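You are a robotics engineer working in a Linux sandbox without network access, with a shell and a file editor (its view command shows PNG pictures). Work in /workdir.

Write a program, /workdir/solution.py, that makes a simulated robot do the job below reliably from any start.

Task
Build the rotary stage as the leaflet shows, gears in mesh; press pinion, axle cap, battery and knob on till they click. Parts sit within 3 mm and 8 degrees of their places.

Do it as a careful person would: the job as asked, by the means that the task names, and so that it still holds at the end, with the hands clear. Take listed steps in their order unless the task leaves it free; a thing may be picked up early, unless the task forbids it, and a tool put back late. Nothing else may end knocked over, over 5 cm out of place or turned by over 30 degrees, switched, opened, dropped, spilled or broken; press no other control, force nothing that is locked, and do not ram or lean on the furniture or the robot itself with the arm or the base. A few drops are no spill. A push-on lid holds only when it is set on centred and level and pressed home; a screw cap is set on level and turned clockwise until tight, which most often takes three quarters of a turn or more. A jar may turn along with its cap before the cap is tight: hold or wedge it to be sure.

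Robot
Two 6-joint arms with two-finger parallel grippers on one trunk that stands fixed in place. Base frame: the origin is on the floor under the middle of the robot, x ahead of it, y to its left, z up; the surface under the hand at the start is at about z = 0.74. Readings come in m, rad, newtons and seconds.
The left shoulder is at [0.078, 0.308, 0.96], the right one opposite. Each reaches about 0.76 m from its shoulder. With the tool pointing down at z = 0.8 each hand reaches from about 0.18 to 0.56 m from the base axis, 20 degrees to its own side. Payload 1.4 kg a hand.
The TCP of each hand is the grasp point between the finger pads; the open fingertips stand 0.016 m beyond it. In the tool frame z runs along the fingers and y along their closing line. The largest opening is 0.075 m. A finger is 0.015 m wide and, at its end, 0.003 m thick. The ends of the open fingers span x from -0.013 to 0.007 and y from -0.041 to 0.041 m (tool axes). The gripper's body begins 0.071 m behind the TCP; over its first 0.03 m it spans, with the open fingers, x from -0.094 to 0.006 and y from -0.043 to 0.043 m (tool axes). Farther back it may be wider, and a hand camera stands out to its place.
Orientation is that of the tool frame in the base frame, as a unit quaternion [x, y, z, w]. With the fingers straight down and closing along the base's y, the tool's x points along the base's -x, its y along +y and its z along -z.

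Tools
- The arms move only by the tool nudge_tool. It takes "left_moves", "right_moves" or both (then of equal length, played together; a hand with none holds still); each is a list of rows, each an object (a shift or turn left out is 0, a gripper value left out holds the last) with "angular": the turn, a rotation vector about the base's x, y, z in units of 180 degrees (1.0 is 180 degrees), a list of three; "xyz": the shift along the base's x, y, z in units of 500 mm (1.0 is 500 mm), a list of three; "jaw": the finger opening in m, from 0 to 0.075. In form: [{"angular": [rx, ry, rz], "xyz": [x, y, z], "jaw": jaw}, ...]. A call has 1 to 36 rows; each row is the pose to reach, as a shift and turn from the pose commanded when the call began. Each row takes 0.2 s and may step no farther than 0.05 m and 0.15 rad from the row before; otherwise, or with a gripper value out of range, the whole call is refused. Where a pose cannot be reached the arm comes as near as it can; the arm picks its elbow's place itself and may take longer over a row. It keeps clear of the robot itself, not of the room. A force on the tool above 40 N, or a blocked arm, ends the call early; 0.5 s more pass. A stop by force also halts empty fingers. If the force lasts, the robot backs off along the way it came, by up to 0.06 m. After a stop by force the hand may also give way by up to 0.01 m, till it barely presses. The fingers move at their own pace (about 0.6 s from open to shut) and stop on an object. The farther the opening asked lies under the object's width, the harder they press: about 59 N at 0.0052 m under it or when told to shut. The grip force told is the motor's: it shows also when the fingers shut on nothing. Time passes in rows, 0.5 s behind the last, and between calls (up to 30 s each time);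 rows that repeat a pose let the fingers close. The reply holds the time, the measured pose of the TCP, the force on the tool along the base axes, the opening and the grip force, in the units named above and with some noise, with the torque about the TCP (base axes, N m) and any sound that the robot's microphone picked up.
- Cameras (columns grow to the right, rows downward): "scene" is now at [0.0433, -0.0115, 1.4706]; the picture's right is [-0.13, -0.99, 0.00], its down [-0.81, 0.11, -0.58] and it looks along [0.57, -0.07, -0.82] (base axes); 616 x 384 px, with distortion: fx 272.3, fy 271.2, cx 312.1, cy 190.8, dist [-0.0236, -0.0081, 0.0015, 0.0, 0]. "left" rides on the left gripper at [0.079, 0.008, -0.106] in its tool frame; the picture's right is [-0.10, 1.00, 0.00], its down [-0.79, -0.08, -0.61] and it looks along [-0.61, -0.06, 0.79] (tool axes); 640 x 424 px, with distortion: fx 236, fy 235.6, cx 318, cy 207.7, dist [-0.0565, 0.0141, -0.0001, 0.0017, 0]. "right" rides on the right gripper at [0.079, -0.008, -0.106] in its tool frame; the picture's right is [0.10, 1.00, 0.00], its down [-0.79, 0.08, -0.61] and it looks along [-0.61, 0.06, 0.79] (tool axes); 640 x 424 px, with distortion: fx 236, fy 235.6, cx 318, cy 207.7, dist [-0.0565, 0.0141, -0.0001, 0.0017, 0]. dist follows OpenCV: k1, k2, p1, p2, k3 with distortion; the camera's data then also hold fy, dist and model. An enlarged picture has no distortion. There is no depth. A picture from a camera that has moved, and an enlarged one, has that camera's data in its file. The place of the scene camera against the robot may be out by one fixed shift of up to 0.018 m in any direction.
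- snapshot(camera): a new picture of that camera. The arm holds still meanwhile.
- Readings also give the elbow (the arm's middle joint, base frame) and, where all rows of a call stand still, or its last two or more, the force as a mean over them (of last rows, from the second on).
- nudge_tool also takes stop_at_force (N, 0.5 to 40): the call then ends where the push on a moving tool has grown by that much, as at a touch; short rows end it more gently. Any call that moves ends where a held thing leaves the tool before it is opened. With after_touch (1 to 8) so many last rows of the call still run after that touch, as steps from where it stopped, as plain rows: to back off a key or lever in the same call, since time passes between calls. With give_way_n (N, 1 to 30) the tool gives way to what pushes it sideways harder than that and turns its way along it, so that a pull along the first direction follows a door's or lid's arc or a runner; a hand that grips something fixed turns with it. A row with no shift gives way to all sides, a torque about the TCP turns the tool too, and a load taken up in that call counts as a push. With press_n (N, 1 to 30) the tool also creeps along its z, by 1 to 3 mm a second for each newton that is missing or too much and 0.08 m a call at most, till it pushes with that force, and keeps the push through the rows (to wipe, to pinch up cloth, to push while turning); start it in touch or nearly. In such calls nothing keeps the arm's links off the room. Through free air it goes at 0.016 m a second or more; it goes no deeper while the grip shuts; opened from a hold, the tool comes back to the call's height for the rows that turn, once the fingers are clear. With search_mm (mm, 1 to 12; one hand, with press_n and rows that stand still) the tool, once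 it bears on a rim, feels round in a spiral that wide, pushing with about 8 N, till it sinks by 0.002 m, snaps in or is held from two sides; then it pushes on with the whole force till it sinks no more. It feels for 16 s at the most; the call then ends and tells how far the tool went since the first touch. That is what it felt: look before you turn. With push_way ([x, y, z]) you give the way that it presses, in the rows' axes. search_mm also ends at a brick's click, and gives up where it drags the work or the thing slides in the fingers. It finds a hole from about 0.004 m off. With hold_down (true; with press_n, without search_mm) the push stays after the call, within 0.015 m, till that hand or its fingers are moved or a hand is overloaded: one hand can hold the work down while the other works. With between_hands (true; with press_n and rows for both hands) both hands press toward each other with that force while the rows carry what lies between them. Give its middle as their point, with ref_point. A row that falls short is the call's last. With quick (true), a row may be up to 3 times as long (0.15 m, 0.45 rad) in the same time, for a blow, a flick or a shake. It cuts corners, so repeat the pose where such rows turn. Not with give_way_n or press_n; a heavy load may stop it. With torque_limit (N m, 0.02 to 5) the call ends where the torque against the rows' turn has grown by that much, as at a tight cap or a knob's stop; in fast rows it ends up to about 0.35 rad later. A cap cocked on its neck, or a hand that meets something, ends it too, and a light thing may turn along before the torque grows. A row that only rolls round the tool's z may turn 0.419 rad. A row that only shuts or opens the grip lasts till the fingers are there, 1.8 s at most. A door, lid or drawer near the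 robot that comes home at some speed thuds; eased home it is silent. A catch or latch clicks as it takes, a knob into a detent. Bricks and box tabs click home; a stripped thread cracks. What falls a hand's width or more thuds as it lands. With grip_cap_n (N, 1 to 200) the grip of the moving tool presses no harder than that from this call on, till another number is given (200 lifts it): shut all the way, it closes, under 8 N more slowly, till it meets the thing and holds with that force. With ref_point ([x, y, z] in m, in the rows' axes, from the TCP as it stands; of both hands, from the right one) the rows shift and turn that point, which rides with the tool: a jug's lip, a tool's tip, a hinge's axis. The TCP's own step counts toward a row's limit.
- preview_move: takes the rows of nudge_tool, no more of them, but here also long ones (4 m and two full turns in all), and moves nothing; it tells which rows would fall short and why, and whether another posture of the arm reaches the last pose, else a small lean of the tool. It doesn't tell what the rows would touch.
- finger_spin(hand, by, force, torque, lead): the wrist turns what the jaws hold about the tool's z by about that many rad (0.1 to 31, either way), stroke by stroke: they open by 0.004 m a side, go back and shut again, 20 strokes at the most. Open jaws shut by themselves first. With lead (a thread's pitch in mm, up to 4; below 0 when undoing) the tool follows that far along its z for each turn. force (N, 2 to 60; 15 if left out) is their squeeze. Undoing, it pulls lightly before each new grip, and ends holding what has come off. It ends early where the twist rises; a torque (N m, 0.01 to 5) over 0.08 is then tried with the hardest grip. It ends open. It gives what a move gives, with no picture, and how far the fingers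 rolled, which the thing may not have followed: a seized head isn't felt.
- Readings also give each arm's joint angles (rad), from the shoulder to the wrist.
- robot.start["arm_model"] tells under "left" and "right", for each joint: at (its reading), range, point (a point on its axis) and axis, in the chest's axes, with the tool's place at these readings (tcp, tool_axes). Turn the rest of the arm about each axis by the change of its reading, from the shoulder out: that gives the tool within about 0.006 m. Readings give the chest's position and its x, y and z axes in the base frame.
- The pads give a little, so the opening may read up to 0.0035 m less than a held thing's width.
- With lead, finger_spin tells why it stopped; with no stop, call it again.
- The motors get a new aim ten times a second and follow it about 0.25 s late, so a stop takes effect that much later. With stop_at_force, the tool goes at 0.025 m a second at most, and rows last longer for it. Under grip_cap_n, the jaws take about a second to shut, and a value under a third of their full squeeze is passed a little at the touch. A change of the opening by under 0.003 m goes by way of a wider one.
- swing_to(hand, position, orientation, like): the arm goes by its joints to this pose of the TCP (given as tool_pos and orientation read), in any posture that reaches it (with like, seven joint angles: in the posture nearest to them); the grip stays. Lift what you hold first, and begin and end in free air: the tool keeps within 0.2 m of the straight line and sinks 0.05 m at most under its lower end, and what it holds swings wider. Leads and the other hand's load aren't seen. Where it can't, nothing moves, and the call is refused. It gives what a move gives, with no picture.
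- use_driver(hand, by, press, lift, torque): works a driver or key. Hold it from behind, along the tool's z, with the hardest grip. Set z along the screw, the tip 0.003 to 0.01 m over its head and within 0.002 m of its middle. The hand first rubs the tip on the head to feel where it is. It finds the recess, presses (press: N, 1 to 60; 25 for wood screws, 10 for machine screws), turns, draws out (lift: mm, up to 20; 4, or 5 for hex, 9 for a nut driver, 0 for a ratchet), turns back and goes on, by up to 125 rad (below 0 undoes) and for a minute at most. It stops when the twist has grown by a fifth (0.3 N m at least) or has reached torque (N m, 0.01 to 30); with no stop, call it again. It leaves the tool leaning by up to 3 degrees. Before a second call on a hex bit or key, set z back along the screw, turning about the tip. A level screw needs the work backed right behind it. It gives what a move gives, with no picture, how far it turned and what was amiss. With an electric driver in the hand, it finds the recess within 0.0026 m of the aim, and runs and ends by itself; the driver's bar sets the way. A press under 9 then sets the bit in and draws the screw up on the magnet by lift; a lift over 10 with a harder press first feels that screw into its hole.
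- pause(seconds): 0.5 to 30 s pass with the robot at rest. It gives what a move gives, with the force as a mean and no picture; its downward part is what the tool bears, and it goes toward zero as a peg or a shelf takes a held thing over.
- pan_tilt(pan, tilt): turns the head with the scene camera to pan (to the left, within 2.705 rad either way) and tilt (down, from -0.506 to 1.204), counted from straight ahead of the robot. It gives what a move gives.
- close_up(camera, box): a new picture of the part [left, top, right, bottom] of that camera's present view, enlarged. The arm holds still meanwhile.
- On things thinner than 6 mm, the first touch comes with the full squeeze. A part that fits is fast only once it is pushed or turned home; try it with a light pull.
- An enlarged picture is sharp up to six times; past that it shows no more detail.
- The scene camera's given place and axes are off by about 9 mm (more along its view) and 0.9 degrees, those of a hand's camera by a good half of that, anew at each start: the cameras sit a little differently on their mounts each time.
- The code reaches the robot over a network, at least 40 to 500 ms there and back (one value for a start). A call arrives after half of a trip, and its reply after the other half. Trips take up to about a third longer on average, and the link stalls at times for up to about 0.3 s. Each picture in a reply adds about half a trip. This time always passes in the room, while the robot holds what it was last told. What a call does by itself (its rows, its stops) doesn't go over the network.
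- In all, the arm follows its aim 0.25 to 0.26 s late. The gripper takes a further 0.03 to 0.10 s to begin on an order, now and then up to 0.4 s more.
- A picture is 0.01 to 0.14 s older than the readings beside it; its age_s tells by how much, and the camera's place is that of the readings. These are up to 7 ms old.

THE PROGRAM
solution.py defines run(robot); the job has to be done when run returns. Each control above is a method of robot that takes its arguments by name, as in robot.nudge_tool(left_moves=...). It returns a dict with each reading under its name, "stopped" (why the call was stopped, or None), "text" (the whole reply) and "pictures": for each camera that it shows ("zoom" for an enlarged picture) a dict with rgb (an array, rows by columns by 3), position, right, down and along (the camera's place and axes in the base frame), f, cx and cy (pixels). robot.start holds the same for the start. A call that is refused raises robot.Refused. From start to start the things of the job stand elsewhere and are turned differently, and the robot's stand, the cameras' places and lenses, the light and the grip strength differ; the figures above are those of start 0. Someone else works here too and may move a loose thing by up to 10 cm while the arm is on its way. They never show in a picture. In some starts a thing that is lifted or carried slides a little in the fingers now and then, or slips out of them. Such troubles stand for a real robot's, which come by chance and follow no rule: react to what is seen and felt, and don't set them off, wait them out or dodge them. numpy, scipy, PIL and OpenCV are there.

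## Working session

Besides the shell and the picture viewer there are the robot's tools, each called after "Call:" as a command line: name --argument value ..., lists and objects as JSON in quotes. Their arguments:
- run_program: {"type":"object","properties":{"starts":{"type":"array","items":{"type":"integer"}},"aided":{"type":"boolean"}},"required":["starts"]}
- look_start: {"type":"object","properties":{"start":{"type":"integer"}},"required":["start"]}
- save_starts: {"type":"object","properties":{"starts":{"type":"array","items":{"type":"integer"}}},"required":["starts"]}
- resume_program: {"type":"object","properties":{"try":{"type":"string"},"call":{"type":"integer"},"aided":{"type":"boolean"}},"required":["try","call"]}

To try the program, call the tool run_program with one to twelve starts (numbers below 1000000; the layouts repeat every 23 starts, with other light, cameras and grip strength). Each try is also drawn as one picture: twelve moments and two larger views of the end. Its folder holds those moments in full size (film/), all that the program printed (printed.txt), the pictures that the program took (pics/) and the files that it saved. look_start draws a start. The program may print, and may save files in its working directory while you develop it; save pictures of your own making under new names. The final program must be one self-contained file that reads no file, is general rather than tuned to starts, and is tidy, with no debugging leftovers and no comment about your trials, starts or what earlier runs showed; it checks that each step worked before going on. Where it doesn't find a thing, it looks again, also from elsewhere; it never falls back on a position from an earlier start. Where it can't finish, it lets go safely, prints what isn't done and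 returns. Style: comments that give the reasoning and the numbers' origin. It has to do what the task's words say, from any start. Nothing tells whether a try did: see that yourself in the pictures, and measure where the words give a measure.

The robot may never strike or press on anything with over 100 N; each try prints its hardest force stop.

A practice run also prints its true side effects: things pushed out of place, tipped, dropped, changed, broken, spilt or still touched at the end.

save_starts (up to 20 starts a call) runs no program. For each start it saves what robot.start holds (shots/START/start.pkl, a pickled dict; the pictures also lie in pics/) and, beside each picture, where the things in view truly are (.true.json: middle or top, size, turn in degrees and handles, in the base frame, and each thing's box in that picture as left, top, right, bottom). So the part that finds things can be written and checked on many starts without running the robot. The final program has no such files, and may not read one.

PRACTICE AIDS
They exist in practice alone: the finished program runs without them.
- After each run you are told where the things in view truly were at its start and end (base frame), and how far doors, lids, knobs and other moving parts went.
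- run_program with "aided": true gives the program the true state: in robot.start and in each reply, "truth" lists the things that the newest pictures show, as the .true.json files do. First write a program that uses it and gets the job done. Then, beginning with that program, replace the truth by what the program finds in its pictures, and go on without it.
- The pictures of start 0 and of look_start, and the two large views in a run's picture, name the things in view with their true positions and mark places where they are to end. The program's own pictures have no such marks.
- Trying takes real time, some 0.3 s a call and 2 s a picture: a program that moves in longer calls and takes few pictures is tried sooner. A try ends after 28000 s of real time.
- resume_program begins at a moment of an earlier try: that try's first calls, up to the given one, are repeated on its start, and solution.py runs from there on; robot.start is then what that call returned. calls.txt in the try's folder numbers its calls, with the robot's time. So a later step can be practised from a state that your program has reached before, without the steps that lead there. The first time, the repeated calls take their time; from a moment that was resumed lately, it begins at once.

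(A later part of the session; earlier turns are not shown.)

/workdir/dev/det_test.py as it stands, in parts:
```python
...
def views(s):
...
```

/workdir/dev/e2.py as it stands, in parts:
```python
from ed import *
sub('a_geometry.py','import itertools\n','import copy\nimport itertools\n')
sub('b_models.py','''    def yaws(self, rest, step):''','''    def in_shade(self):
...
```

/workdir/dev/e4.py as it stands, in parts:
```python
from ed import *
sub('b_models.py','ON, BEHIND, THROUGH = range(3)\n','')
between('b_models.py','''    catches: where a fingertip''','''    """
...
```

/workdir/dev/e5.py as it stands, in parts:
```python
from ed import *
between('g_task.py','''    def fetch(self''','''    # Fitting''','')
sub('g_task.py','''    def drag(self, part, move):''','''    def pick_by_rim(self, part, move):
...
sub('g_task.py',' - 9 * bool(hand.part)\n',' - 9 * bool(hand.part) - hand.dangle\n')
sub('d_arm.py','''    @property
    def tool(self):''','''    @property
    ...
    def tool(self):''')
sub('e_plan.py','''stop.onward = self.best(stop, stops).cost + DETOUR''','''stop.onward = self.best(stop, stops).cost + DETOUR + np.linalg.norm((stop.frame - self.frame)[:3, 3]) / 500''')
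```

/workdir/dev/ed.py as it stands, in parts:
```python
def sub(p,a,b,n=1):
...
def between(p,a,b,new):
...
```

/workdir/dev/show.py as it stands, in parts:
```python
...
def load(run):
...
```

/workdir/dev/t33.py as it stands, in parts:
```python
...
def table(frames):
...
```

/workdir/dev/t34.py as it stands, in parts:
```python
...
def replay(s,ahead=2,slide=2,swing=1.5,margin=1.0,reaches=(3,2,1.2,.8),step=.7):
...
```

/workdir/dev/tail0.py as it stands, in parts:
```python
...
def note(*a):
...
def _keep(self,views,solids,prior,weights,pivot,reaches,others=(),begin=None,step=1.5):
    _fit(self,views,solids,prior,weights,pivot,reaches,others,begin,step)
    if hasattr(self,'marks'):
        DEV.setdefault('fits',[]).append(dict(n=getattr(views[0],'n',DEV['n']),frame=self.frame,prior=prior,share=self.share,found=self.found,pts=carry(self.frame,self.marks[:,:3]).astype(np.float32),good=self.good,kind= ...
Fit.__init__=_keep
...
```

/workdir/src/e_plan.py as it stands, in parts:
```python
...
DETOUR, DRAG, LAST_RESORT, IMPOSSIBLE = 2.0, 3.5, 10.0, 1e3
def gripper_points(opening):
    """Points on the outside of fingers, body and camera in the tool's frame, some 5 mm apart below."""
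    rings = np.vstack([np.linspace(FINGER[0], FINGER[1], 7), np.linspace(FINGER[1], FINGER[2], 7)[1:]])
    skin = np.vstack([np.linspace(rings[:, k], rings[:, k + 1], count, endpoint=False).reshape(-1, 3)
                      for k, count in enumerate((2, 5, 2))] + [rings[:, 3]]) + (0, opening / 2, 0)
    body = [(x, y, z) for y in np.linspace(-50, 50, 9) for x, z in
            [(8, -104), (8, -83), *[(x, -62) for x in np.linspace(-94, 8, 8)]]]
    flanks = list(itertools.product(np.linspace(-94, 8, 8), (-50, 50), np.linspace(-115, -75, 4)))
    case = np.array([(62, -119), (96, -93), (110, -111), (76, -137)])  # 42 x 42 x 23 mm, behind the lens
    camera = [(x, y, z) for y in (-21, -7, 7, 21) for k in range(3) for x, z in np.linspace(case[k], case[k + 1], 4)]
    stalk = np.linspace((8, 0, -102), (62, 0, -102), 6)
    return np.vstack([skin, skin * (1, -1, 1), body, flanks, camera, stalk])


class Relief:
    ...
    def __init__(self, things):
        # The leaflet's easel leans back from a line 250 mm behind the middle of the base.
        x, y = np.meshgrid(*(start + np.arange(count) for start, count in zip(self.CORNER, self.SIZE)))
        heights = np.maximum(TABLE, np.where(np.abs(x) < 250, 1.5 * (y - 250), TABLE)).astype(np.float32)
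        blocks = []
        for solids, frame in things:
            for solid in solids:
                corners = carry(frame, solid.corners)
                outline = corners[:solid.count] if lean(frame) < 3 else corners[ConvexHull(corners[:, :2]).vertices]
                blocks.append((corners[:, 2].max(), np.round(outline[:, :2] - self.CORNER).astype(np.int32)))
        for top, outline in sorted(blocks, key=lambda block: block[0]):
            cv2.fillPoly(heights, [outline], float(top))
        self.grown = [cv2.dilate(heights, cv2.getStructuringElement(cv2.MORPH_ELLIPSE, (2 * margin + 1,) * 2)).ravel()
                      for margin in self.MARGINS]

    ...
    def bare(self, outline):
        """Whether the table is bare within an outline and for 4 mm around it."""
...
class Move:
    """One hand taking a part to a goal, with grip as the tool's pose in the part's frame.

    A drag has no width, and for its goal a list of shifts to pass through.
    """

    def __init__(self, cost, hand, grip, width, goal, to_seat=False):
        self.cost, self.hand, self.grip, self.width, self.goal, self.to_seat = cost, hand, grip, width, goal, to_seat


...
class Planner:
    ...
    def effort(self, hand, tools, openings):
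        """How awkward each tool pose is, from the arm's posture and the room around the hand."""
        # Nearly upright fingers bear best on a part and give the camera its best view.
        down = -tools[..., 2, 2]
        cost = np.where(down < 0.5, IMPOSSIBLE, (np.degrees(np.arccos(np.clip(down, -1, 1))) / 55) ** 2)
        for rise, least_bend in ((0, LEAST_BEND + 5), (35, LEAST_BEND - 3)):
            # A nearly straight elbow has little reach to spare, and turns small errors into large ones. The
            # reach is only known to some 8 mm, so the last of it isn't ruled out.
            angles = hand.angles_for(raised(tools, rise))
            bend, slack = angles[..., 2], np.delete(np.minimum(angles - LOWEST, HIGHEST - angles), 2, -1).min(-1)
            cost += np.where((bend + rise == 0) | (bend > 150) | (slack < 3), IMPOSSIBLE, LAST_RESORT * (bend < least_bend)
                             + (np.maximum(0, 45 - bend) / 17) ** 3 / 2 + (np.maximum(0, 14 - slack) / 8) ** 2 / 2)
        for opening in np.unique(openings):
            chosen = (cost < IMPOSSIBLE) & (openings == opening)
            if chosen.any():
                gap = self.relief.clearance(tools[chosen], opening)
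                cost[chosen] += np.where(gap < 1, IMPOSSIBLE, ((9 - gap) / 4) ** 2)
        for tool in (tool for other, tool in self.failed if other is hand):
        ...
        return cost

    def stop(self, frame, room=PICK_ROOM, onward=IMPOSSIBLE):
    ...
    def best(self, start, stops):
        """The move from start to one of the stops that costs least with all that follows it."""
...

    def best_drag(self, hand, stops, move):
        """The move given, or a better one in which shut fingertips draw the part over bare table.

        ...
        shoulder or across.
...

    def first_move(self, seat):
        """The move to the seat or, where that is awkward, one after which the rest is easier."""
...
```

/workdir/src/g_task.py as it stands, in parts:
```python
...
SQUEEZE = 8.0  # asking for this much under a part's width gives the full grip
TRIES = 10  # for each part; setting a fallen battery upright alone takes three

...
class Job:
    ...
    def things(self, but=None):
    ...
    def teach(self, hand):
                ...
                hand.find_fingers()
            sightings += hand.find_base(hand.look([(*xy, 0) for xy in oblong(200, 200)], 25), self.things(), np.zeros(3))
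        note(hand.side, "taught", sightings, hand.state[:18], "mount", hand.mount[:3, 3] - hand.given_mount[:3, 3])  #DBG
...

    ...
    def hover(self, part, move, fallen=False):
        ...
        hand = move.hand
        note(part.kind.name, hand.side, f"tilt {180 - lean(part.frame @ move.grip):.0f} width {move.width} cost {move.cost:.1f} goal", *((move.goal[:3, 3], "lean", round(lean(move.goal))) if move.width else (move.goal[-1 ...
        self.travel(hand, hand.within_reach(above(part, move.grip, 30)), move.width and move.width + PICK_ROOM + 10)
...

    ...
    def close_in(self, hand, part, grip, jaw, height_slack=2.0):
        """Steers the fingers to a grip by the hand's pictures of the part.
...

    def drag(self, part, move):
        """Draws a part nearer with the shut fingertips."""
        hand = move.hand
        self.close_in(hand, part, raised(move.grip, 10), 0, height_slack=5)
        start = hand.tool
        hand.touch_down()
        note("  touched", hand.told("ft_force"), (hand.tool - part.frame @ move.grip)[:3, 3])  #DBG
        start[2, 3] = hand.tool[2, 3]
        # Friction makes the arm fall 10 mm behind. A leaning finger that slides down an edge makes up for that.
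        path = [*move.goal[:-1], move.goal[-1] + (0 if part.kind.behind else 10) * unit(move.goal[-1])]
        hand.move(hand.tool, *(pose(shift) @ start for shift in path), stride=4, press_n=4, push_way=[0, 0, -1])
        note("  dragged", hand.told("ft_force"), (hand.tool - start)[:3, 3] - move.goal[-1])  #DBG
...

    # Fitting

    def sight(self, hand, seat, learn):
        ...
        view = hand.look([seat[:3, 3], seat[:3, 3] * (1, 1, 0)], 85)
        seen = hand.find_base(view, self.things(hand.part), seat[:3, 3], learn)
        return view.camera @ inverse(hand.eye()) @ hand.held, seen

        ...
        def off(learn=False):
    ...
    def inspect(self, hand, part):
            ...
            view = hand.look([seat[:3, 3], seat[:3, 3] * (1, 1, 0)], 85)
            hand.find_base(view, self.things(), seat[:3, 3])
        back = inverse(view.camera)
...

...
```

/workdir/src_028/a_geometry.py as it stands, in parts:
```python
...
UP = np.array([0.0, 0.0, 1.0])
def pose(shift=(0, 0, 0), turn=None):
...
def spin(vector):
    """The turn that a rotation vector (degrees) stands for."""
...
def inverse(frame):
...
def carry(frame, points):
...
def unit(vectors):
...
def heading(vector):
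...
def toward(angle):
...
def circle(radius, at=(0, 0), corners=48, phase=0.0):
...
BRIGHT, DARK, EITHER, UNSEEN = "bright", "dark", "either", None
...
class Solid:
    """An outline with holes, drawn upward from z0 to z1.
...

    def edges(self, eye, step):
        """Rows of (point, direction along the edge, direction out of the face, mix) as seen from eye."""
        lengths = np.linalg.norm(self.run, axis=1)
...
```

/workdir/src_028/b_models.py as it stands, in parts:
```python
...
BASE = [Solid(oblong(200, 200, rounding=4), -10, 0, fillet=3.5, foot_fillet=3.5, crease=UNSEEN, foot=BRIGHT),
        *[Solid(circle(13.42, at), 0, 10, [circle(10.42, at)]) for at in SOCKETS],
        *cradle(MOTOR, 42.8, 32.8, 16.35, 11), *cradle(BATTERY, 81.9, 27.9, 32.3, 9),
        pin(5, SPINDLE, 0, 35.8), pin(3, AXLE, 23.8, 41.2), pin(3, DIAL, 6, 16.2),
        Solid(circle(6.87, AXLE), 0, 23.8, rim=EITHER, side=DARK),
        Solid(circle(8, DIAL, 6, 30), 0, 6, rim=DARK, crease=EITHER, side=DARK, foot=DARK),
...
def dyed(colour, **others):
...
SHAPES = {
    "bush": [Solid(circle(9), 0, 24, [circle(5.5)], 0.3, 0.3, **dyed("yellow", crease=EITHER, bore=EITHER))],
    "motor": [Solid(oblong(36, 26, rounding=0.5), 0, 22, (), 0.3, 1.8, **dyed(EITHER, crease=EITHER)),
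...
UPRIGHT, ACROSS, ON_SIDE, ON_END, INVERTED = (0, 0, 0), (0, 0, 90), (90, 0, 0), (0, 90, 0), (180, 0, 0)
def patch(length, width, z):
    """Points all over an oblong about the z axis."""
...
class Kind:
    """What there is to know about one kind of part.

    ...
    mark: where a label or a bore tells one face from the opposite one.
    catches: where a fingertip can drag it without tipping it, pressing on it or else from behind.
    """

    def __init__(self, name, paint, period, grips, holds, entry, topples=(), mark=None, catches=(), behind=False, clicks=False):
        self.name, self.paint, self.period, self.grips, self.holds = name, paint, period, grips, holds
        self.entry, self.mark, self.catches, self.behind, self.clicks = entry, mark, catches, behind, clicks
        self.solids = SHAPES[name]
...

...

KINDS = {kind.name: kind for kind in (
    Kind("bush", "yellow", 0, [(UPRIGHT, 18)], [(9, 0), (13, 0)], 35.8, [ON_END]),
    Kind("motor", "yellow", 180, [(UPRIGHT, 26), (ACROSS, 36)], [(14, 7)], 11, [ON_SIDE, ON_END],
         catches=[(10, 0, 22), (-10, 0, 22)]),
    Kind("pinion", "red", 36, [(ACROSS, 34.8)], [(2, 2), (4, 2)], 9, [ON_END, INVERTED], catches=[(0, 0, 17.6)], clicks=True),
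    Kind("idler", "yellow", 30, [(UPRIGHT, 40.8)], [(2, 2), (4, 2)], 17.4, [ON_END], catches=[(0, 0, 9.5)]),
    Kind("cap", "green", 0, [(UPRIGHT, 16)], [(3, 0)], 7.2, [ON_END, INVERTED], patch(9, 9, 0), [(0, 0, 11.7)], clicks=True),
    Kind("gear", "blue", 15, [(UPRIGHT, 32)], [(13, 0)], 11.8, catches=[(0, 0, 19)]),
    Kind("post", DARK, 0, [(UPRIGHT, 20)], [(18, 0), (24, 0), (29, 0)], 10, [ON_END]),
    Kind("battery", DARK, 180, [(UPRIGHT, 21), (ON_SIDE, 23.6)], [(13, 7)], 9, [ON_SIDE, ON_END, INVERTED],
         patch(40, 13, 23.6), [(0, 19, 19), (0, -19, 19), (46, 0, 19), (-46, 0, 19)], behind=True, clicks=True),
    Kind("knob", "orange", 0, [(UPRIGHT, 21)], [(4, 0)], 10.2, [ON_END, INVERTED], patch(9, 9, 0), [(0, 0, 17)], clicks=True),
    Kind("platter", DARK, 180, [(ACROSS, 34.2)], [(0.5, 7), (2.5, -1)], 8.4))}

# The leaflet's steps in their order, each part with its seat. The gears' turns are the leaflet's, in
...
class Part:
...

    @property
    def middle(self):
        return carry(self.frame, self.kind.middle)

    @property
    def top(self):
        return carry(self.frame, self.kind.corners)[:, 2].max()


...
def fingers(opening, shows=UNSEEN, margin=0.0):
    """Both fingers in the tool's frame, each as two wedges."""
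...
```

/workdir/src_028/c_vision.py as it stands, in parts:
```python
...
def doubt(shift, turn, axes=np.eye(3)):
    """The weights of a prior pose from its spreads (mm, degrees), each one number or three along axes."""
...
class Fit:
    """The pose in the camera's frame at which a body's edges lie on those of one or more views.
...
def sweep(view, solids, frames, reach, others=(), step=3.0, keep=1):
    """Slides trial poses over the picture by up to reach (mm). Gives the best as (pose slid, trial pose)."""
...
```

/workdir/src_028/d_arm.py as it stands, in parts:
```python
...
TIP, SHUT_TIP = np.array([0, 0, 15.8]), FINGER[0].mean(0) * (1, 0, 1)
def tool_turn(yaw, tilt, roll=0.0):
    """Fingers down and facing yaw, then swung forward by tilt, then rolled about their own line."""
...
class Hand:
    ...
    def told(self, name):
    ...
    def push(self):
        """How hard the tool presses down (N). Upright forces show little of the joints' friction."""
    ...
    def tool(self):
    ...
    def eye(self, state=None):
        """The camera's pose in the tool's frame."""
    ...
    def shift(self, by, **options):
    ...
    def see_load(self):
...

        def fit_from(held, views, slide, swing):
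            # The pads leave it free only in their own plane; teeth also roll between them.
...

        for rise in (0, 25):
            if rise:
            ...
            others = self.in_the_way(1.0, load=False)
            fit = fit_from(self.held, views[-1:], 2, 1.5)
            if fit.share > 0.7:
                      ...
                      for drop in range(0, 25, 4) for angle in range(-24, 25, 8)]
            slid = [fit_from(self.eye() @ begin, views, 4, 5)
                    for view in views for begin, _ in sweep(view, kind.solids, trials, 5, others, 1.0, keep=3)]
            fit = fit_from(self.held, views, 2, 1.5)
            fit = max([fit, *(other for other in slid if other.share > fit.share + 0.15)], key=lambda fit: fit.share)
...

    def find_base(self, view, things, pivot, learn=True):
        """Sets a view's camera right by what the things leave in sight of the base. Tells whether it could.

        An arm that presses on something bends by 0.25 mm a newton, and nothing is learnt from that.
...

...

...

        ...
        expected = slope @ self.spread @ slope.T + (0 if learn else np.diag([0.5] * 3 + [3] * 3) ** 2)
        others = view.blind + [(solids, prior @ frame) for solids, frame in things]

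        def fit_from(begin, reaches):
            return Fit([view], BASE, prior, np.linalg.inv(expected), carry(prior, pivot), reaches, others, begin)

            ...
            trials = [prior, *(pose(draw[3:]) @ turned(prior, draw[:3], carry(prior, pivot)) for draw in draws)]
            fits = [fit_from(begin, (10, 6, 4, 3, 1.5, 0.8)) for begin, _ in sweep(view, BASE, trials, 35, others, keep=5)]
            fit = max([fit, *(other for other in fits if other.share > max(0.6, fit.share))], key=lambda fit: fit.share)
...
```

```bash
cd /workdir/dev; cat > t37.py <<'EOF'
from common import *
rows=pickle.load(open('lag.pkl','rb'))
O=np.vstack([o for _,_,o in rows if len(o)>30]);O=O[np.abs(O[:,20])<3.5]
bins=[-99,-8,-3,-1.5,-.7,-.3,0,.3,.7,1.5,3,8,99]
for j in range(6):
    print(f'j{j+1}',' '.join(f"{np.median(O[m,j]):+.2f}({np.std(O[m,j]):.2f})" if (m:=(O[:,6+j]>a)&(O[:,6+j]<=b)).sum()>5 else '     -     ' for a,b in zip(bins,bins[1:])))
print('small moves (<=6 rows): achieved - commanded change, by size of commanded change')
S=O[O[:,33]<=6]
for j in range(6):
    print(f'j{j+1}',' '.join(f"{np.mean((S[:,21+j]-S[:,27+j])[m]):+.2f}({np.std((S[:,21+j]-S[:,27+j])[m]):.2f})" if (m:=(S[:,27+j]>a)&(S[:,27+j]<=b)).sum()>5 else '     -     ' for a,b in zip(bins,bins[1:])))
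print(bins)
o=[o for n,s,o in rows if n.endswith('87') and s=='right'][0]
for r in o[14:34]: print(int(r[34]),int(r[33]),'lag',r[:6].round(2),'cmd',r[27:33].round(2),'got',r[21:27].round(2),r[18:21])
EOF
python3 t37.py
```

```text
j1 +0.01(0.14) -0.01(0.12)      -           -      -0.04(0.10) -0.01(0.10) +0.03(0.08) +0.07(0.10)      -           -      +0.00(0.10) +0.04(0.14)
j2 -0.12(0.23) -0.18(0.20) -0.27(0.20) -0.08(0.24) +0.07(0.20) +0.17(0.22) +0.09(0.21) +0.15(0.26) +0.21(0.26) +0.26(0.25) +0.22(0.22) +0.22(0.26)
j3 -0.22(0.53) -0.21(0.38) -0.11(0.40) -0.10(0.36) -0.10(0.42) -0.04(0.43) -0.03(0.45) +0.06(0.36) +0.04(0.46) +0.05(0.42) -0.01(0.54) +0.03(0.34)
j4 -0.28(0.42) -0.25(0.36) -0.25(0.41) -0.28(0.52) -0.12(0.63) -0.09(0.53) +0.13(0.36) +0.13(0.63) -0.03(0.52) +0.22(0.36) +0.25(0.29) +0.26(0.33)
j5 -0.29(0.19) -0.27(0.15) -0.28(0.08) -0.18(0.16) -0.16(0.21) +0.03(0.30) +0.06(0.21) +0.17(0.22) +0.18(0.19) +0.18(0.11) +0.19(0.16) +0.27(0.15)
j6 -0.27(0.20) -0.17(0.17) -0.28(0.15) -0.29(0.21) -0.23(0.21) -0.00(0.23) +0.13(0.21) +0.29(0.18) +0.26(0.17) +0.19(0.24) +0.22(0.21) +0.31(0.18)
small moves (<=6 rows): achieved - commanded change, by size of commanded change
j1      -      +0.02(0.05)      -           -      -0.01(0.12) +0.01(0.08) -0.00(0.07) -0.02(0.09) +0.07(0.15)      -           -           -     
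j2      -      +0.36(0.22) +0.39(0.24) +0.43(0.27) +0.34(0.21) +0.06(0.16) -0.03(0.25) -0.04(0.22) -0.01(0.26) -0.06(0.28) -0.04(0.24)      -     
j3      -      +0.03(0.54) +0.12(0.38) +0.06(0.32) +0.03(0.44) +0.02(0.34) -0.01(0.36) -0.08(0.45) +0.09(0.59) +0.05(0.45) -0.01(0.53)      -     
j4      -      -0.06(0.43) -0.03(0.49) +0.07(0.51) +0.01(0.42) -0.05(0.33) -0.23(0.33) -0.41(0.26) -0.61(0.40) -0.33(0.35) -0.28(0.41)      -     
j5      -           -           -      -0.11(0.28) +0.10(0.20) +0.01(0.14) -0.01(0.15) -0.08(0.19) -0.20(0.23)      -           -           -     
j6      -           -           -      +0.10(0.28) +0.11(0.20) +0.01(0.12) -0.02(0.13) -0.11(0.24) -0.25(0.22)      -           -           -     
[-99, -8, -3, -1.5, -0.7, -0.3, 0, 0.3, 0.7, 1.5, 3, 8, 99]
45 6 lag [ 0.09 -0.38  0.13 -0.56 -0.06 -0.31] cmd [  0.09  -1.83   9.94 -11.78  -0.25  -0.59] got [  0.03  -1.51  10.52 -12.4   -0.46  -0.53] [ 4.   1.  -1.9]
47 2 lag [ 0.07 -0.31 -0.06 -0.26  0.1  -0.32] cmd [-0.01 -0.05 -0.04 -0.29  0.23 -0.1 ] got [ 0.02 -0.11  0.16 -0.6   0.07 -0.09] [ 3.9  2.4 -1.4]
49 4 lag [ 0.02 -0.06  0.31 -0.71  0.32 -0.27] cmd [ 0.02  0.83  0.16 -0.82  0.17  0.  ] got [ 0.07  0.58 -0.21 -0.37 -0.06 -0.05] [-2.5 -1.   0.6]
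51 2 lag [-0.02  0.07  0.3  -0.95  0.33 -0.23] cmd [-0.    0.33  0.15 -0.47  0.   -0.  ] got [ 0.04  0.19  0.15 -0.24 -0.01 -0.04] [-4.2 -1.7  1.2]
53 2 lag [ 0.02  0.15  0.39 -0.45  0.2  -0.28] cmd [-0.    0.33  0.14 -0.47  0.   -0.  ] got [-0.04  0.26  0.05 -0.96  0.14  0.06] [-0.1 -0.5  2.6]
55 4 lag [ 0.01 -0.15  0.65  0.64  0.2  -0.31] cmd [ 0.1  -0.7   1.61 -0.9  -0.07 -0.07] got [ 0.1  -0.41  1.34 -1.99 -0.08 -0.04] [3.2 1.7 1.3]
57 2 lag [ 0.03  0.19  0.25  1.   -0.03 -0.39] cmd [-0.    0.34  0.13 -0.47  0.   -0.  ] got [-0.02  0.01  0.52 -0.82  0.23  0.07] [2.6 0.7 1.2]
59 2 lag [ 0.04  0.16  0.46  0.93  0.04 -0.3 ] cmd [-0.    0.35  0.12 -0.46  0.   -0.  ] got [-0.    0.37 -0.08 -0.39 -0.07 -0.08] [0.5 0.7 3. ]
61 5 lag [ 0.15 -0.24 -0.2  -0.01  0.12 -0.31] cmd [-0.   -3.3  -1.57  4.85  0.   -0.  ] got [-0.11 -2.9  -0.92  5.79 -0.08  0.01] [-0.3 -0.3 -2. ]
62 3 lag [ 0.09 -0.03 -0.36  0.5   0.26 -0.19] cmd [-0.07  0.15 -2.2   2.23  0.18  0.15] got [-0.01 -0.06 -2.04  1.72  0.05  0.03] [-2.4  0.4 -1.2]
65 3 lag [ 0.03  0.31 -0.39 -0.05  0.21 -0.08] cmd [-0.12  1.13  1.54 -2.37  0.31 -0.06] got [-0.07  0.8   1.58 -1.82  0.36 -0.17] [ 0.5 -1.2  1.5]
67 3 lag [ 0.12  0.34 -0.26 -0.37 -0.   -0.14] cmd [-0.1   1.05  0.2  -1.41 -0.07  0.06] got [-0.19  1.02  0.06 -1.09  0.15  0.13] [-0.9 -0.2  1.4]
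69 4 lag [ 0.03  0.36  0.08 -0.31 -0.14 -0.1 ] cmd [-0.03  0.87  0.32 -1.32 -0.21 -0.04] got [ 0.07  0.86 -0.01 -1.37 -0.07 -0.09] [0.6 0.4 2.5]
71 4 lag [ 0.04  0.07  0.11  1.1  -0.13 -0.13] cmd [-0.06 -0.54  1.31 -0.77  0.04  0.04] got [-0.06 -0.25  1.27 -2.18  0.03  0.07] [2.5 1.7 1.5]
73 2 lag [ 0.04  0.37  0.16  0.75 -0.13 -0.13] cmd [-0.    0.34  0.13 -0.47 -0.    0.  ] got [-0.01  0.04  0.08 -0.12  0.    0.  ] [-0.6  0.5  3.9]
75 15 lag [-0.03  0.41  0.17  0.75 -0.28  0.01] cmd [-0.02 -0.98  1.91 -0.93  0.01  0.01] got [ 0.06 -1.02  1.9  -0.92  0.16 -0.13] [-4.2 -3.   1.7]
77 2 lag [ 0.06  0.61  0.22  0.66 -0.33 -0.09] cmd [-0.    0.35  0.12 -0.47 -0.    0.  ] got [-0.09  0.16  0.07 -0.38  0.06  0.1 ] [-5.9 -2.6  5.5]
79 16 lag [ 0.03  0.61 -0.18  1.4  -0.1  -0.08] cmd [ 0.05 -0.23  0.17  0.06 -0.04 -0.03] got [ 0.08 -0.24  0.57 -0.67 -0.27 -0.04] [-4.  -1.9  2.8]
81 16 lag [ 0.03  0.57 -0.03  1.45 -0.22 -0.18] cmd [ 0.08  0.01  0.2  -0.21 -0.05 -0.05] got [ 0.08  0.05  0.05 -0.26  0.07  0.04] [-4.7 -2.5  3.8]
83 16 lag [ 0.    0.56 -0.    1.43 -0.2  -0.17] cmd [ 0.06 -0.16  0.36 -0.19 -0.05 -0.05] got [ 0.09 -0.16  0.33 -0.17 -0.07 -0.05] [-4.4 -1.8  3.8]
```

```bash
cd /workdir/dev; awk -F'[][]' '$2>=92 && $2<=130' ../runs/029_start90/notes.txt | cut -c1-170 | head -40; python3 - <<'EOF'
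from common import *
L=pickle.load(open('/workdir/runs/029_start90/log.pkl','rb'))
for i in range(102,122):
    n,k,r=L['log'][i]
    if n=='nudge_tool': print(i,len(k.get('right_moves',[])),carry(L['W'],1e3*np.array(r['right_tool_pos'])).round(1),r['right_ft_force'],r.get('heard'))
    elif 'truth' in r: print(i,[(carry(L['W'],1e3*np.array(t['centre'])).round(0),t['tilt']) for t in r['truth'] if 'pinion' in t['name']])
EOF
grep -h -A8 "pinion right tilt.*width 0" ../runs/0[12]*/notes.txt | grep -e "width 0" -e touched -e dragged | cut -c1-150
```

```text
[93]   inspect motor 0.88 191.0 [-0.3  0.3  0.2] [ 1.1 -0.2 -0.4]
[93]       truth-est [-0.5  0.2  0. ] tilt 0 yaw 0.0
[100] pinion right tilt 45 width 0 cost 8.6 goal [133.2 -68.9   0. ] 9 angles [ 20.3  81.   24.7  26.7   3.6 -98.4]
[103]   locate pinion 0.98 moved [ 1.6 -0.1 -2.5] yaw -6.8 lean 0
[105]   locate pinion 0.95 moved [ 0.3 -0.2  0.4] yaw -6.9 lean 0
[107]   locate pinion 0.92 moved [-1.2  0.   0.9] yaw -6.8 lean 0
[107]   miss [-1.4  0.2  2. ] push -1.4
[115]   touched [-5.8 -1.7  5.3] [-2.3  7.1  0.3]
[118]   dragged [6.2 6.6 6.6] [ -4.4  20.6 -22.7]
[127]    postures [(0.54, 90), (0.3, 0), (0.61, 90), (0.3, 180)]
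[128]    postures [(0.34, 0), (0.31, 0), (0.64, 90), (0.28, 180)]
[128]   survey pinion [ 22.1 171.4   5.3] yaw -10 lean 90
[128] TROUBLE no hand can get at the pinion 
102 16 [ -2.1 134.7  60.5] [-6.5, -2.7, 0.8] None
103 [(array([  4., 148.,  -3.]), 0)]
104 4 [  1.9 132.4  30.7] [-6.2, -1.7, 1.2] None
105 [(array([  4., 148.,  -3.]), 0)]
106 3 [  0.7 135.3  35.5] [3.6, 2.4, -1.4] None
107 [(array([  4., 148.,  -3.]), 0)]
108 3 [  1.5 134.5  33.3] [4.3, 0.8, -1.0] None
109 3 [  1.3 135.3  33.2] [-6.6, -2.0, 2.1] None
110 3 [  1.1 135.4  30.7] [-7.1, -3.2, 1.8] None
111 3 [  0.8 136.2  30. ] [-6.9, -3.1, 2.9] None
112 3 [  0.4 136.8  29.5] [-4.1, -1.1, 2.2] None
113 3 [ -0.4 137.9  29.1] [-6.1, -2.4, 3.8] None
114 3 [ -0.8 139.   28.7] [-2.5, -1.0, 3.8] None
115 3 [ -1.6 140.6  28.1] [-5.8, -1.7, 5.3] None
116 20 [ 43.2 127.3   6.5] [4.4, 6.5, 5.5] None
117 20 [105.8 112.    4.5] [6.6, 5.9, 5.0] None
118 12 [132.3  86.6   3.3] [6.2, 6.6, 6.6] None
119 7 [146.5  62.1  10.5] [3.8, 0.4, -1.8] None
120 20 [ 507.4 -129.3  172.8] [0.5, -0.7, -1.1] None
121 12 [ 568.7 -332.   233.7] [-1.3, 0.7, -1.3] None
[8] pinion right tilt 54 width 0 cost 15.5 goal [ 77.1 -21.3  -0. ] lean 0 angles [  27.1   84.9   21.1   23.3  -21.8 -106.9]
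[30]   touched [-4.3 -1.6  4.2] [-2.4  6.2 -3.2]
[31]   dragged [-0.7  3.   5.9] [-12.3  19.6  -7.3]
[108] pinion right tilt 45 width 0 cost 8.6 goal [133.2 -68.9   0. ] 9 angles [ 20.3  81.   24.9  26.6   3.5 -98.4]
[126]   touched [-5.7 -2.1  4.5] [-0.3  5.6  0. ]
[129]   dragged [7.2 7.  5.9] [ -4.3  19.7 -22.1]
[137] pinion right tilt 52 width 0 cost 8.1 goal [132.9 -69.6   0. ] 9 angles [ 19.8  78.9  32.9  13.7   4.2 -83.8]
[157]   touched [-5.3 -2.6  5.3] [-1.7  8.  -1.7]
[160]   dragged [2.7 1.3 7.4] [ 3.3 16.7 -5.5]
[99] pinion right tilt 45 width 0 cost 5.9 goal [-32.9 -67.4   0. ] 5 angles [ 15.7  70.5  43.9  19.2   2.6 -88.3]
[115]   touched [-4.  -1.6  5.3] [ 4.4  7.7 -3.4]
[117]   dragged [3.1 1.1 6.8] [ 5.2 10.7 -5.4]
[100] pinion right tilt 45 width 0 cost 8.6 goal [133.2 -68.9   0. ] 9 angles [ 20.3  81.   24.7  26.7   3.6 -98.4]
[115]   touched [-5.8 -1.7  5.3] [-2.3  7.1  0.3]
[118]   dragged [6.2 6.6 6.6] [ -4.4  20.6 -22.7]
```

View /workdir/runs/029_start90/film.png

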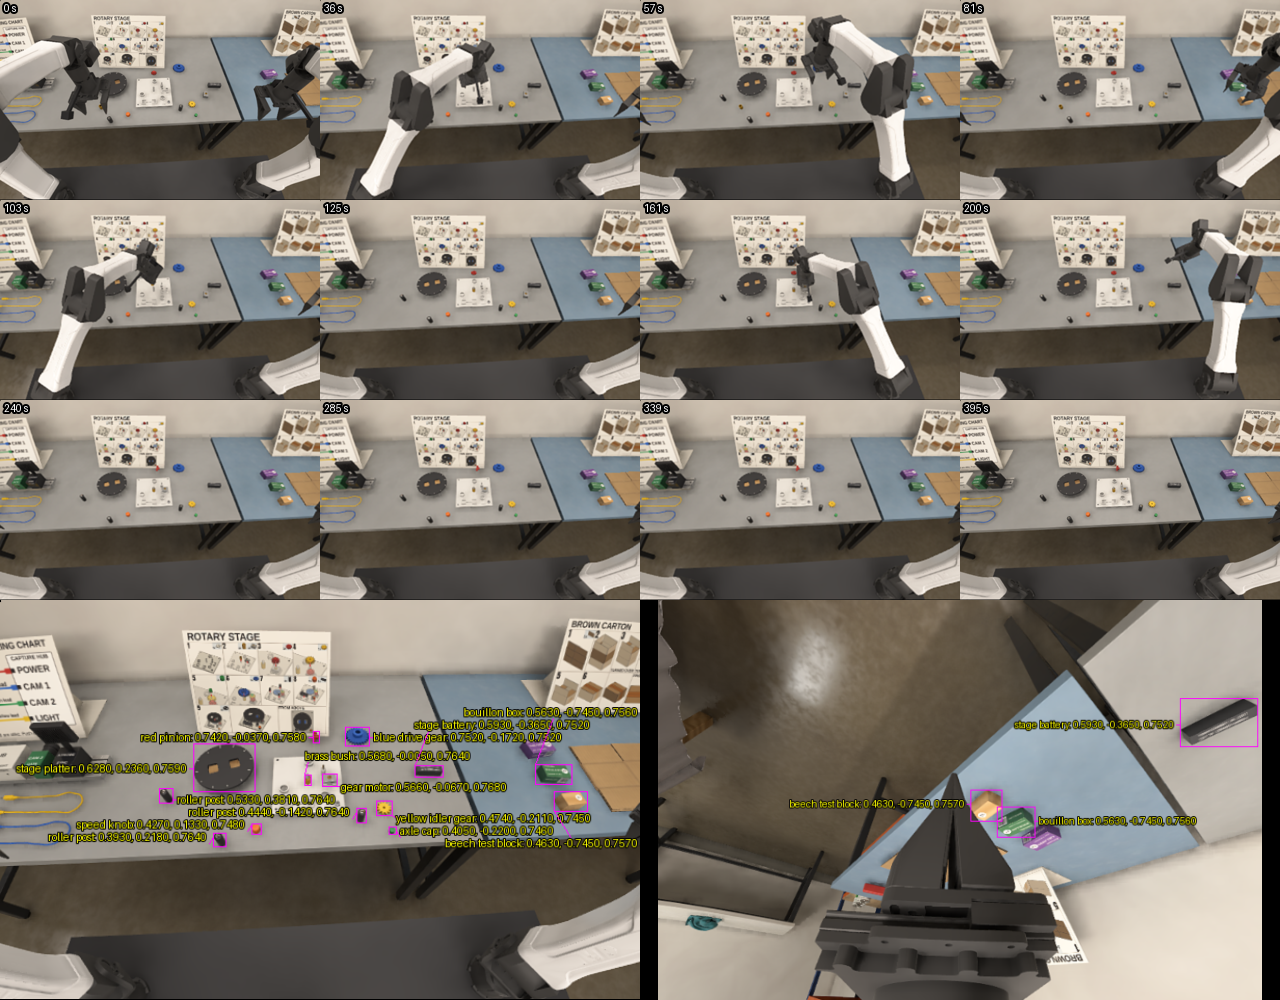

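```bash
cd /workdir/dev; python3 - <<'EOF'
from ed import *
# models
sub('b_models.py','''    catches: where a fingertip can drag it without tipping it, pressing on it or else from behind.
''','''    catches: heights at which shut fingers can push it along without tipping it, 2 mm under an edge.
''')
sub('b_models.py','catches=(), behind=False, clicks=False):','catches=(), clicks=False):')
sub('b_models.py','self.entry, self.mark, self.catches, self.behind, self.clicks = entry, mark, catches, behind, clicks','self.entry, self.mark, self.catches, self.clicks = entry, mark, catches, clicks')
between('b_models.py','KINDS = {','# The leaflet','''KINDS = {kind.name: kind for kind in (
    Kind("bush", "yellow", 0, [(UPRIGHT, 18)], [(9, 0), (13, 0)], 35.8, [ON_END], catches=[8]),
    Kind("motor", "yellow", 180, [(UPRIGHT, 26), (ACROSS, 36)], [(14, 7)], 11, [ON_SIDE, ON_END], catches=[20]),
    Kind("pinion", "red", 36, [(ACROSS, 34.8)], [(2, 2), (4, 2)], 9, [ON_END, INVERTED], catches=[7.5, 15.6], clicks=True),
    Kind("idler", "yellow", 30, [(UPRIGHT, 40.8)], [(2, 2), (4, 2)], 17.4, [ON_END], catches=[7.5]),
    Kind("cap", "green", 0, [(UPRIGHT, 16)], [(3, 0)], 7.2, [ON_END, INVERTED], patch(9, 9, 0), [9.7], clicks=True),
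    Kind("gear", "blue", 15, [(UPRIGHT, 32)], [(13, 0)], 11.8, catches=[21.4]),
    Kind("post", DARK, 0, [(UPRIGHT, 20)], [(18, 0), (24, 0), (29, 0)], 10, [ON_END]),
    Kind("battery", DARK, 180, [(UPRIGHT, 21), (ON_SIDE, 23.6)], [(13, 7)], 9, [ON_SIDE, ON_END, INVERTED],
         patch(40, 13, 23.6), [21.6], clicks=True),
    Kind("knob", "orange", 0, [(UPRIGHT, 21)], [(4, 0)], 10.2, [ON_END, INVERTED], patch(9, 9, 0), [8, 15], clicks=True),
    Kind("platter", DARK, 180, [(ACROSS, 34.2)], [(0.5, 7), (2.5, -1)], 8.4))}

''')
sub('b_models.py','''[Solid(circle(9), 0, 24, [circle(5.5)], 0.3, 0.3, **dyed("yellow", crease=EITHER, bore=EITHER))]''','''[Solid(circle(8.95), 0, 23.85, [circle(5.5)], 0.3, 0.3, **dyed("yellow", crease=EITHER, side=EITHER, bore=EITHER))]''')
sub('b_models.py','''    @property
    def top(self):''','''    @property
    def landmarks(self):
        """Its round pieces in the base's frame. However it turns on its seat, they stay where they are."""
        return [solid.shifted(self.frame[:3, 3]) for solid in self.kind.solids if solid.round and self.seated]

    @property
    def top(self):''')
sub('a_geometry.py','''    def edges(self, eye, step):
        """Rows of (point, direction''','''    def shifted(self, by):
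        twin = copy.copy(self)
        twin.start, twin.middle, twin.corners = self.start + by[:2], self.middle + by[:2], self.corners + by
        twin.z0, twin.z1 = self.z0 + by[2], self.z1 + by[2]
        return twin

    def edges(self, eye, step):
        """Rows of (point, direction''')
# planner
sub('e_plan.py','''    case = np.array''','''    wrist = [(x, y, z) for x, y in circle(38, (-44, 0), 12) for z in (-135, -160, -185)]
    case = np.array''')
sub('e_plan.py','body, flanks, camera','body, flanks, wrist, camera')
sub('e_plan.py','fingers, body and camera in','fingers, body, wrist and camera in')
sub('e_plan.py','down < 0.5, IMPOSSIBLE','down < 0.42, IMPOSSIBLE')
sub('e_plan.py','A drag has no width, and for its goal a list of shifts to pass through.','A drag has no width, and a shift for its goal.')
between('e_plan.py','    def best_drag(','    def first_move(','''    def behind(self, turns, way):
        """Tool poses in which shut fingers stand ready to push the part that way.

        Their last 14 mm are centred on the line of the push. They stand 2 mm off the part, or rest on its
        edge. The gear's bore is wide enough to take them, and they can't slip off that.
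        """
        tools = np.array([pose(carry(self.frame, UP * height) - turn @ (SHUT_TIP - 7 * UP), turn)
                          for height in self.kind.catches for turn in turns])
        if self.kind.name == "gear":
            tools[:, :2, 3] -= 7 * tools[:, :2, 2]
            return tools
        points = gripper_points(0) @ tools[:, :3, :3].transpose(0, 2, 1) + tools[:, None, :3, 3]
        sides, back = np.array([-toward(heading(way) + angle) for angle in range(-84, 85, 7)]), 0
        for solid in self.kind.solids:
            corners = carry(self.frame, solid.corners)
            within = ((corners @ sides.T).max(0) + 2 - points @ sides.T) / -(sides @ way)
            back = np.maximum(back, (within.min(-1) * (points[..., 2] < corners[:, 2].max() - 2.5)).max(-1))
        tools[:, :3, 3] -= back[:, None] * way
        return tools

    def best_drag(self, hand, stops, move):
        """The move given, or a better one in which shut fingers push the part straight over bare table.

        Rolled on its side, the hand reaches some 60 mm farther. Where no one push brings the part
        within a grip, the one that brings it nearest will do.
        """
        outward, shut = (self.frame - hand.shoulder)[:3, 3] * (1, 1, 0), np.zeros(1)
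        turns = [tool_turn(heading(outward) + yaw, tilt, roll) for yaw in (0, 25, -25) for tilt in (30, 38, 45, 52, 58, 64)
                 for roll in (0, 90, -90, 105, -105)]
        outline = carry(self.frame, self.kind.corners[:self.kind.solids[0].count])
        for angle in sorted(range(-90, 91, 10), key=abs):
            way = -toward(heading(outward) + angle)
            tools = self.behind(turns, way)
            costs = self.effort(hand, tools, shut)
            for length in range(20, 250, 15):
                costs = np.maximum(costs, self.effort(hand, pose(length * way) @ tools, shut))
                spent = DRAG + costs.min() + length / 80
                if spent > min(move.cost, IMPOSSIBLE) or not self.relief.bare(outline + length * way):
                    break
                rest = self.best(self.stop(pose(length * way) @ self.frame), stops).cost
                total = spent + min(rest, np.linalg.norm(outward + length * way) / 5)
                if total < move.cost:
                    move = Move(total, hand, inverse(self.frame) @ tools[costs.argmin()], 0, length * way)
        return move

''')
# task
between('g_task.py','    def drag(self','    # Fitting','''    def drag(self, part, move):
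        """Pushes a part nearer with the shut fingers. A round one soon rolls off them, so it gets a short stroke."""
        hand, way = move.hand, unit(move.goal)
        self.close_in(hand, part, move.grip, 0, height_slack=3)
        length = min(np.linalg.norm(move.goal), math.inf if part.kind.name in ("gear", "battery") else 45)
        start = part.frame @ move.grip
        hand.move(pose((length + 6) * way) @ start, stride=5)
        note("  dragged", hand.told("ft_force"), (hand.tool - start)[:3, 3] - (length + 6) * way)  #DBG
        hand.shift(30 * UP, stride=10)

''')
sub('g_task.py','else (move.goal[-1], len(move.goal)))','else (move.goal, "grip", move.grip[:3,3]))')
sub('g_task.py','TRIES = 10  # for each part; setting a fallen battery upright alone takes three','TRIES = 14  # for each part; setting a fallen battery upright alone takes three, a long push as many')
# landmarks
sub('d_arm.py','''    def find_base(self, view, things, pivot, learn=True):
        """Sets a view's camera right by what the things leave in sight of the base. Tells whether it could.
''','''    def find_base(self, view, parts, pivot, learn=True):
        """Sets a view's camera right by the base and the parts that sit on it. Tells whether it could.
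''')
sub('d_arm.py','''        others = view.blind + [(solids, prior @ frame) for solids, frame in things]

        def fit_from(begin, reaches):
            return Fit([view], BASE, prior,''','''        solids = BASE + [solid for part in parts for solid in part.landmarks]
        others = view.blind + [(part.kind.solids, prior @ part.frame) for part in parts if part is not self.part]

        def fit_from(begin, reaches):
            return Fit([view], solids, prior,''')
sub('d_arm.py','sweep(view, BASE, trials, 35','sweep(view, solids, trials, 35')
sub('g_task.py',', 25), self.things(), np.zeros(3))',', 25), self.parts, np.zeros(3))')
sub('g_task.py','hand.find_base(view, self.things(hand.part), seat','hand.find_base(view, self.parts, seat')
sub('g_task.py','hand.find_base(view, self.things(), seat','hand.find_base(view, self.parts, seat')
# load
between('d_arm.py','        def fit_from(held, views, slide, swing):','        for rise in (0, 25):','''        def fit_from(held, views, slide, swing, reaches=(3, 2, 1.2, 0.8)):
            # The pads leave it free only in their own plane; teeth also roll between them.
            axes = views[-1].camera[:3, :3].T @ spin(UP * heading(self.tool[:3, 1]))
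            weights = doubt((0.6, *slide), (swing, 0.4, 2 if 0 < kind.period < 180 else 0.4), axes)
            return Fit(views, kind.solids, tool @ held, weights, carry(tool, pads), reaches, others, step=0.7)

        def as_gripped(views):
            # Seen from the side, a part's distance and lean are vague, and a loose fit may wander off.
            tight, loose = fit_from(self.held, views, (0.6, 2), 0.3, (2, 1.2, 0.8)), fit_from(self.held, views, (2, 2), 1.5)
            return loose if loose.share > tight.share + 0.07 else tight

''')
sub('d_arm.py','fit = fit_from(self.held, views[-1:], 2, 1.5)','fit = as_gripped(views[-1:])')
sub('d_arm.py','fit_from(self.eye() @ begin, views, 4, 5)','fit_from(self.eye() @ begin, views, (4, 4), 5)')
sub('d_arm.py','fit = fit_from(self.held, views, 2, 1.5)','fit = as_gripped(views)')
sub('../dev/tail0.py',"'base' if solids is BASE else","'base' if solids[0] is BASE[0] else")
EOF
cat > t38.py <<'EOF'
from t34 import *
F=[];pick=0
for s in D:
    a,b=replay(s,ahead=.6,swing=.3,reaches=(2,1.2,.8)),replay(s);F.append(b if b.share>a.share+.07 else a);pick+=F[-1] is b
print('loose chosen',pick,'min share',min(f.share for f in F));table([f.frame for f in F])
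EOF
python3 t38.py; cat plan_test.py | head -40
```

```text
loose chosen 2 min share 0.7101449275362319
bush     30 n= 6 mean [0.3 0.2 0.1 0.1] sd [0.3 0.4 0.3 0.3] max [0.7 0.8 0.5 0.5]
bush     99 n= 5 mean [ 0.3 -0.2  0.1 -0.2] sd [0.7 0.3 0.2 0.4] max [1.2 0.4 0.3 0.8]
motor    30 n= 7 mean [ 0.3 -0.1  0.2  0.1] sd [0.4 0.3 0.2 0.4] max [0.9 0.5 0.4 0.7]
motor    99 n= 3 mean [-0.1 -0.1  0.4 -0.1] sd [0.4 0.1 0.2 0.5] max [0.5 0.2 0.2 0.8]
pinion   30 n= 8 mean [0.6 0.1 0.2 0.4] sd [0.5 0.3 0.4 0.2] max [1.5 0.5 0.6 0.8]
pinion   99 n= 1 mean [ 0.5  0.2 -0.3 -0.7] sd [0. 0. 0. 0.] max [0.5 0.2 0.  0.7]
idler    30 n= 6 mean [ 0.3 -0.  -0.1 -0. ] sd [0.3 0.5 0.2 0.4] max [0.7 1.  0.5 0.5]
idler    99 n= 3 mean [ 0.5 -0.4  0.4 -0.2] sd [0.4 0.3 0.4 0.3] max [0.8 0.7 0.5 0.5]
cap      30 n= 5 mean [-0.1 -0.  -0.1 -0.3] sd [0.7 0.2 0.6 0.8] max [1.3 0.3 0.9 1.6]
cap      99 n= 4 mean [-1.3 -0.1  0.7 -0.3] sd [0.7 0.1 0.3 0.5] max [2.4 0.3 0.4 0.9]
gear     30 n= 5 mean [-0.4 -0.   0.4  0.3] sd [0.3 0.3 0.3 0.2] max [0.8 0.5 0.5 0.5]
gear     99 n= 3 mean [ 0.1 -0.1  0.6  0. ] sd [0.3 0.2 0.1 0.3] max [0.6 0.3 0.2 0.4]
post     30 n=16 mean [ 0.4  0.2 -0.3 -0.2] sd [0.5 0.4 0.4 0.5] max [1.5 0.9 0.8 0.9]
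post     99 n=10 mean [ 0.3 -0.   0.2  0.5] sd [1.1 0.5 0.6 0.9] max [2.1 1.3 1.  2.7]
battery  30 n= 6 mean [0.2 0.1 0.7 0.6] sd [0.3 0.6 0.2 0.5] max [0.9 1.3 0.3 1. ]
battery  99 n= 2 mean [ 0.5 -0.2  0.3  0.1] sd [0.3 0.1 0.  0.4] max [0.8 0.3 0.  0.5]
knob     30 n= 8 mean [-0.6  0.2  1.2  0.2] sd [0.4 0.4 0.6 0.8] max [1.2 0.7 1.5 1.8]
from common import *
import time
NAMES={'roller post':'post','brass bush':'bush','gear motor':'motor','yellow idler gear':'idler','blue drive gear':'gear','stage platter':'platter','red pinion':'pinion','axle cap':'cap','stage battery':'battery','speed knob':'knob'}
class R: pass
def world(s):
    r=R();r.start=pickle.load(open(f'../shots/{s}/start.pkl','rb'));T=json.load(open(f'../shots/{s}/pics/000_scene.true.json'))['things']
    b=[t for t in T if t['name']=='stage base'][0];W=inverse(upright(b['centre'][0]*1e3,b['centre'][1]*1e3,752,b['yaw']))
    link=Link(r);hands=[Hand(link,s) for s in SHOULDERS]
    for h in hands: h.stand(W)
    parts=[Part(KINDS[NAMES[t['name']]],W@upright(t['centre'][0]*1e3,t['centre'][1]*1e3,760 if 'platter' in t['name'] else 740,t['yaw'])) for t in T if t['name'] in NAMES]
    return hands,parts,W
if __name__=='__main__':
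  for s in map(int,sys.argv[1:]):
    hands,parts,W=world(s);out=[];t0=time.time()
    for name,seat in STEPS:
        c=[p for p in parts if p.kind.name==name and not p.seated]
        if not c: out.append(name+' ?');continue
        p=c[0];things=[(BASE,np.eye(4)),(DECK,W)]+[(q.kind.solids,q.frame) for q in parts if q is not p]
        txt=name
        for k in range(3):
            m=Planner(hands,p,things,[]).first_move(seat)
            if m.cost>=IMPOSSIBLE: txt+=' XXX';p.frame=seat;break
            t=p.frame@m.grip;e=m.hand.angles_for(t)[2];g=m.goal if m.width else pose(m.goal[-1])@p.frame;e2=m.hand.angles_for(g@m.grip)[2]
            txt+=f' {m.hand.side[0]}{180-lean(t):.0f}:{min(m.cost,99):.1f}'+(f'(e{e:.0f},{e2:.0f})' if min(e,e2)<28 else '')+('' if m.width else f'DRAG{np.linalg.norm(m.goal[-1]):.0f}/{len(m.goal)}');p.frame=g
            if m.to_seat: break
        p.seated=True
        if k or m.cost>2.5: out.append(txt)
    print(s,f'{time.time()-t0:.0f}s',' | '.join(out))
```

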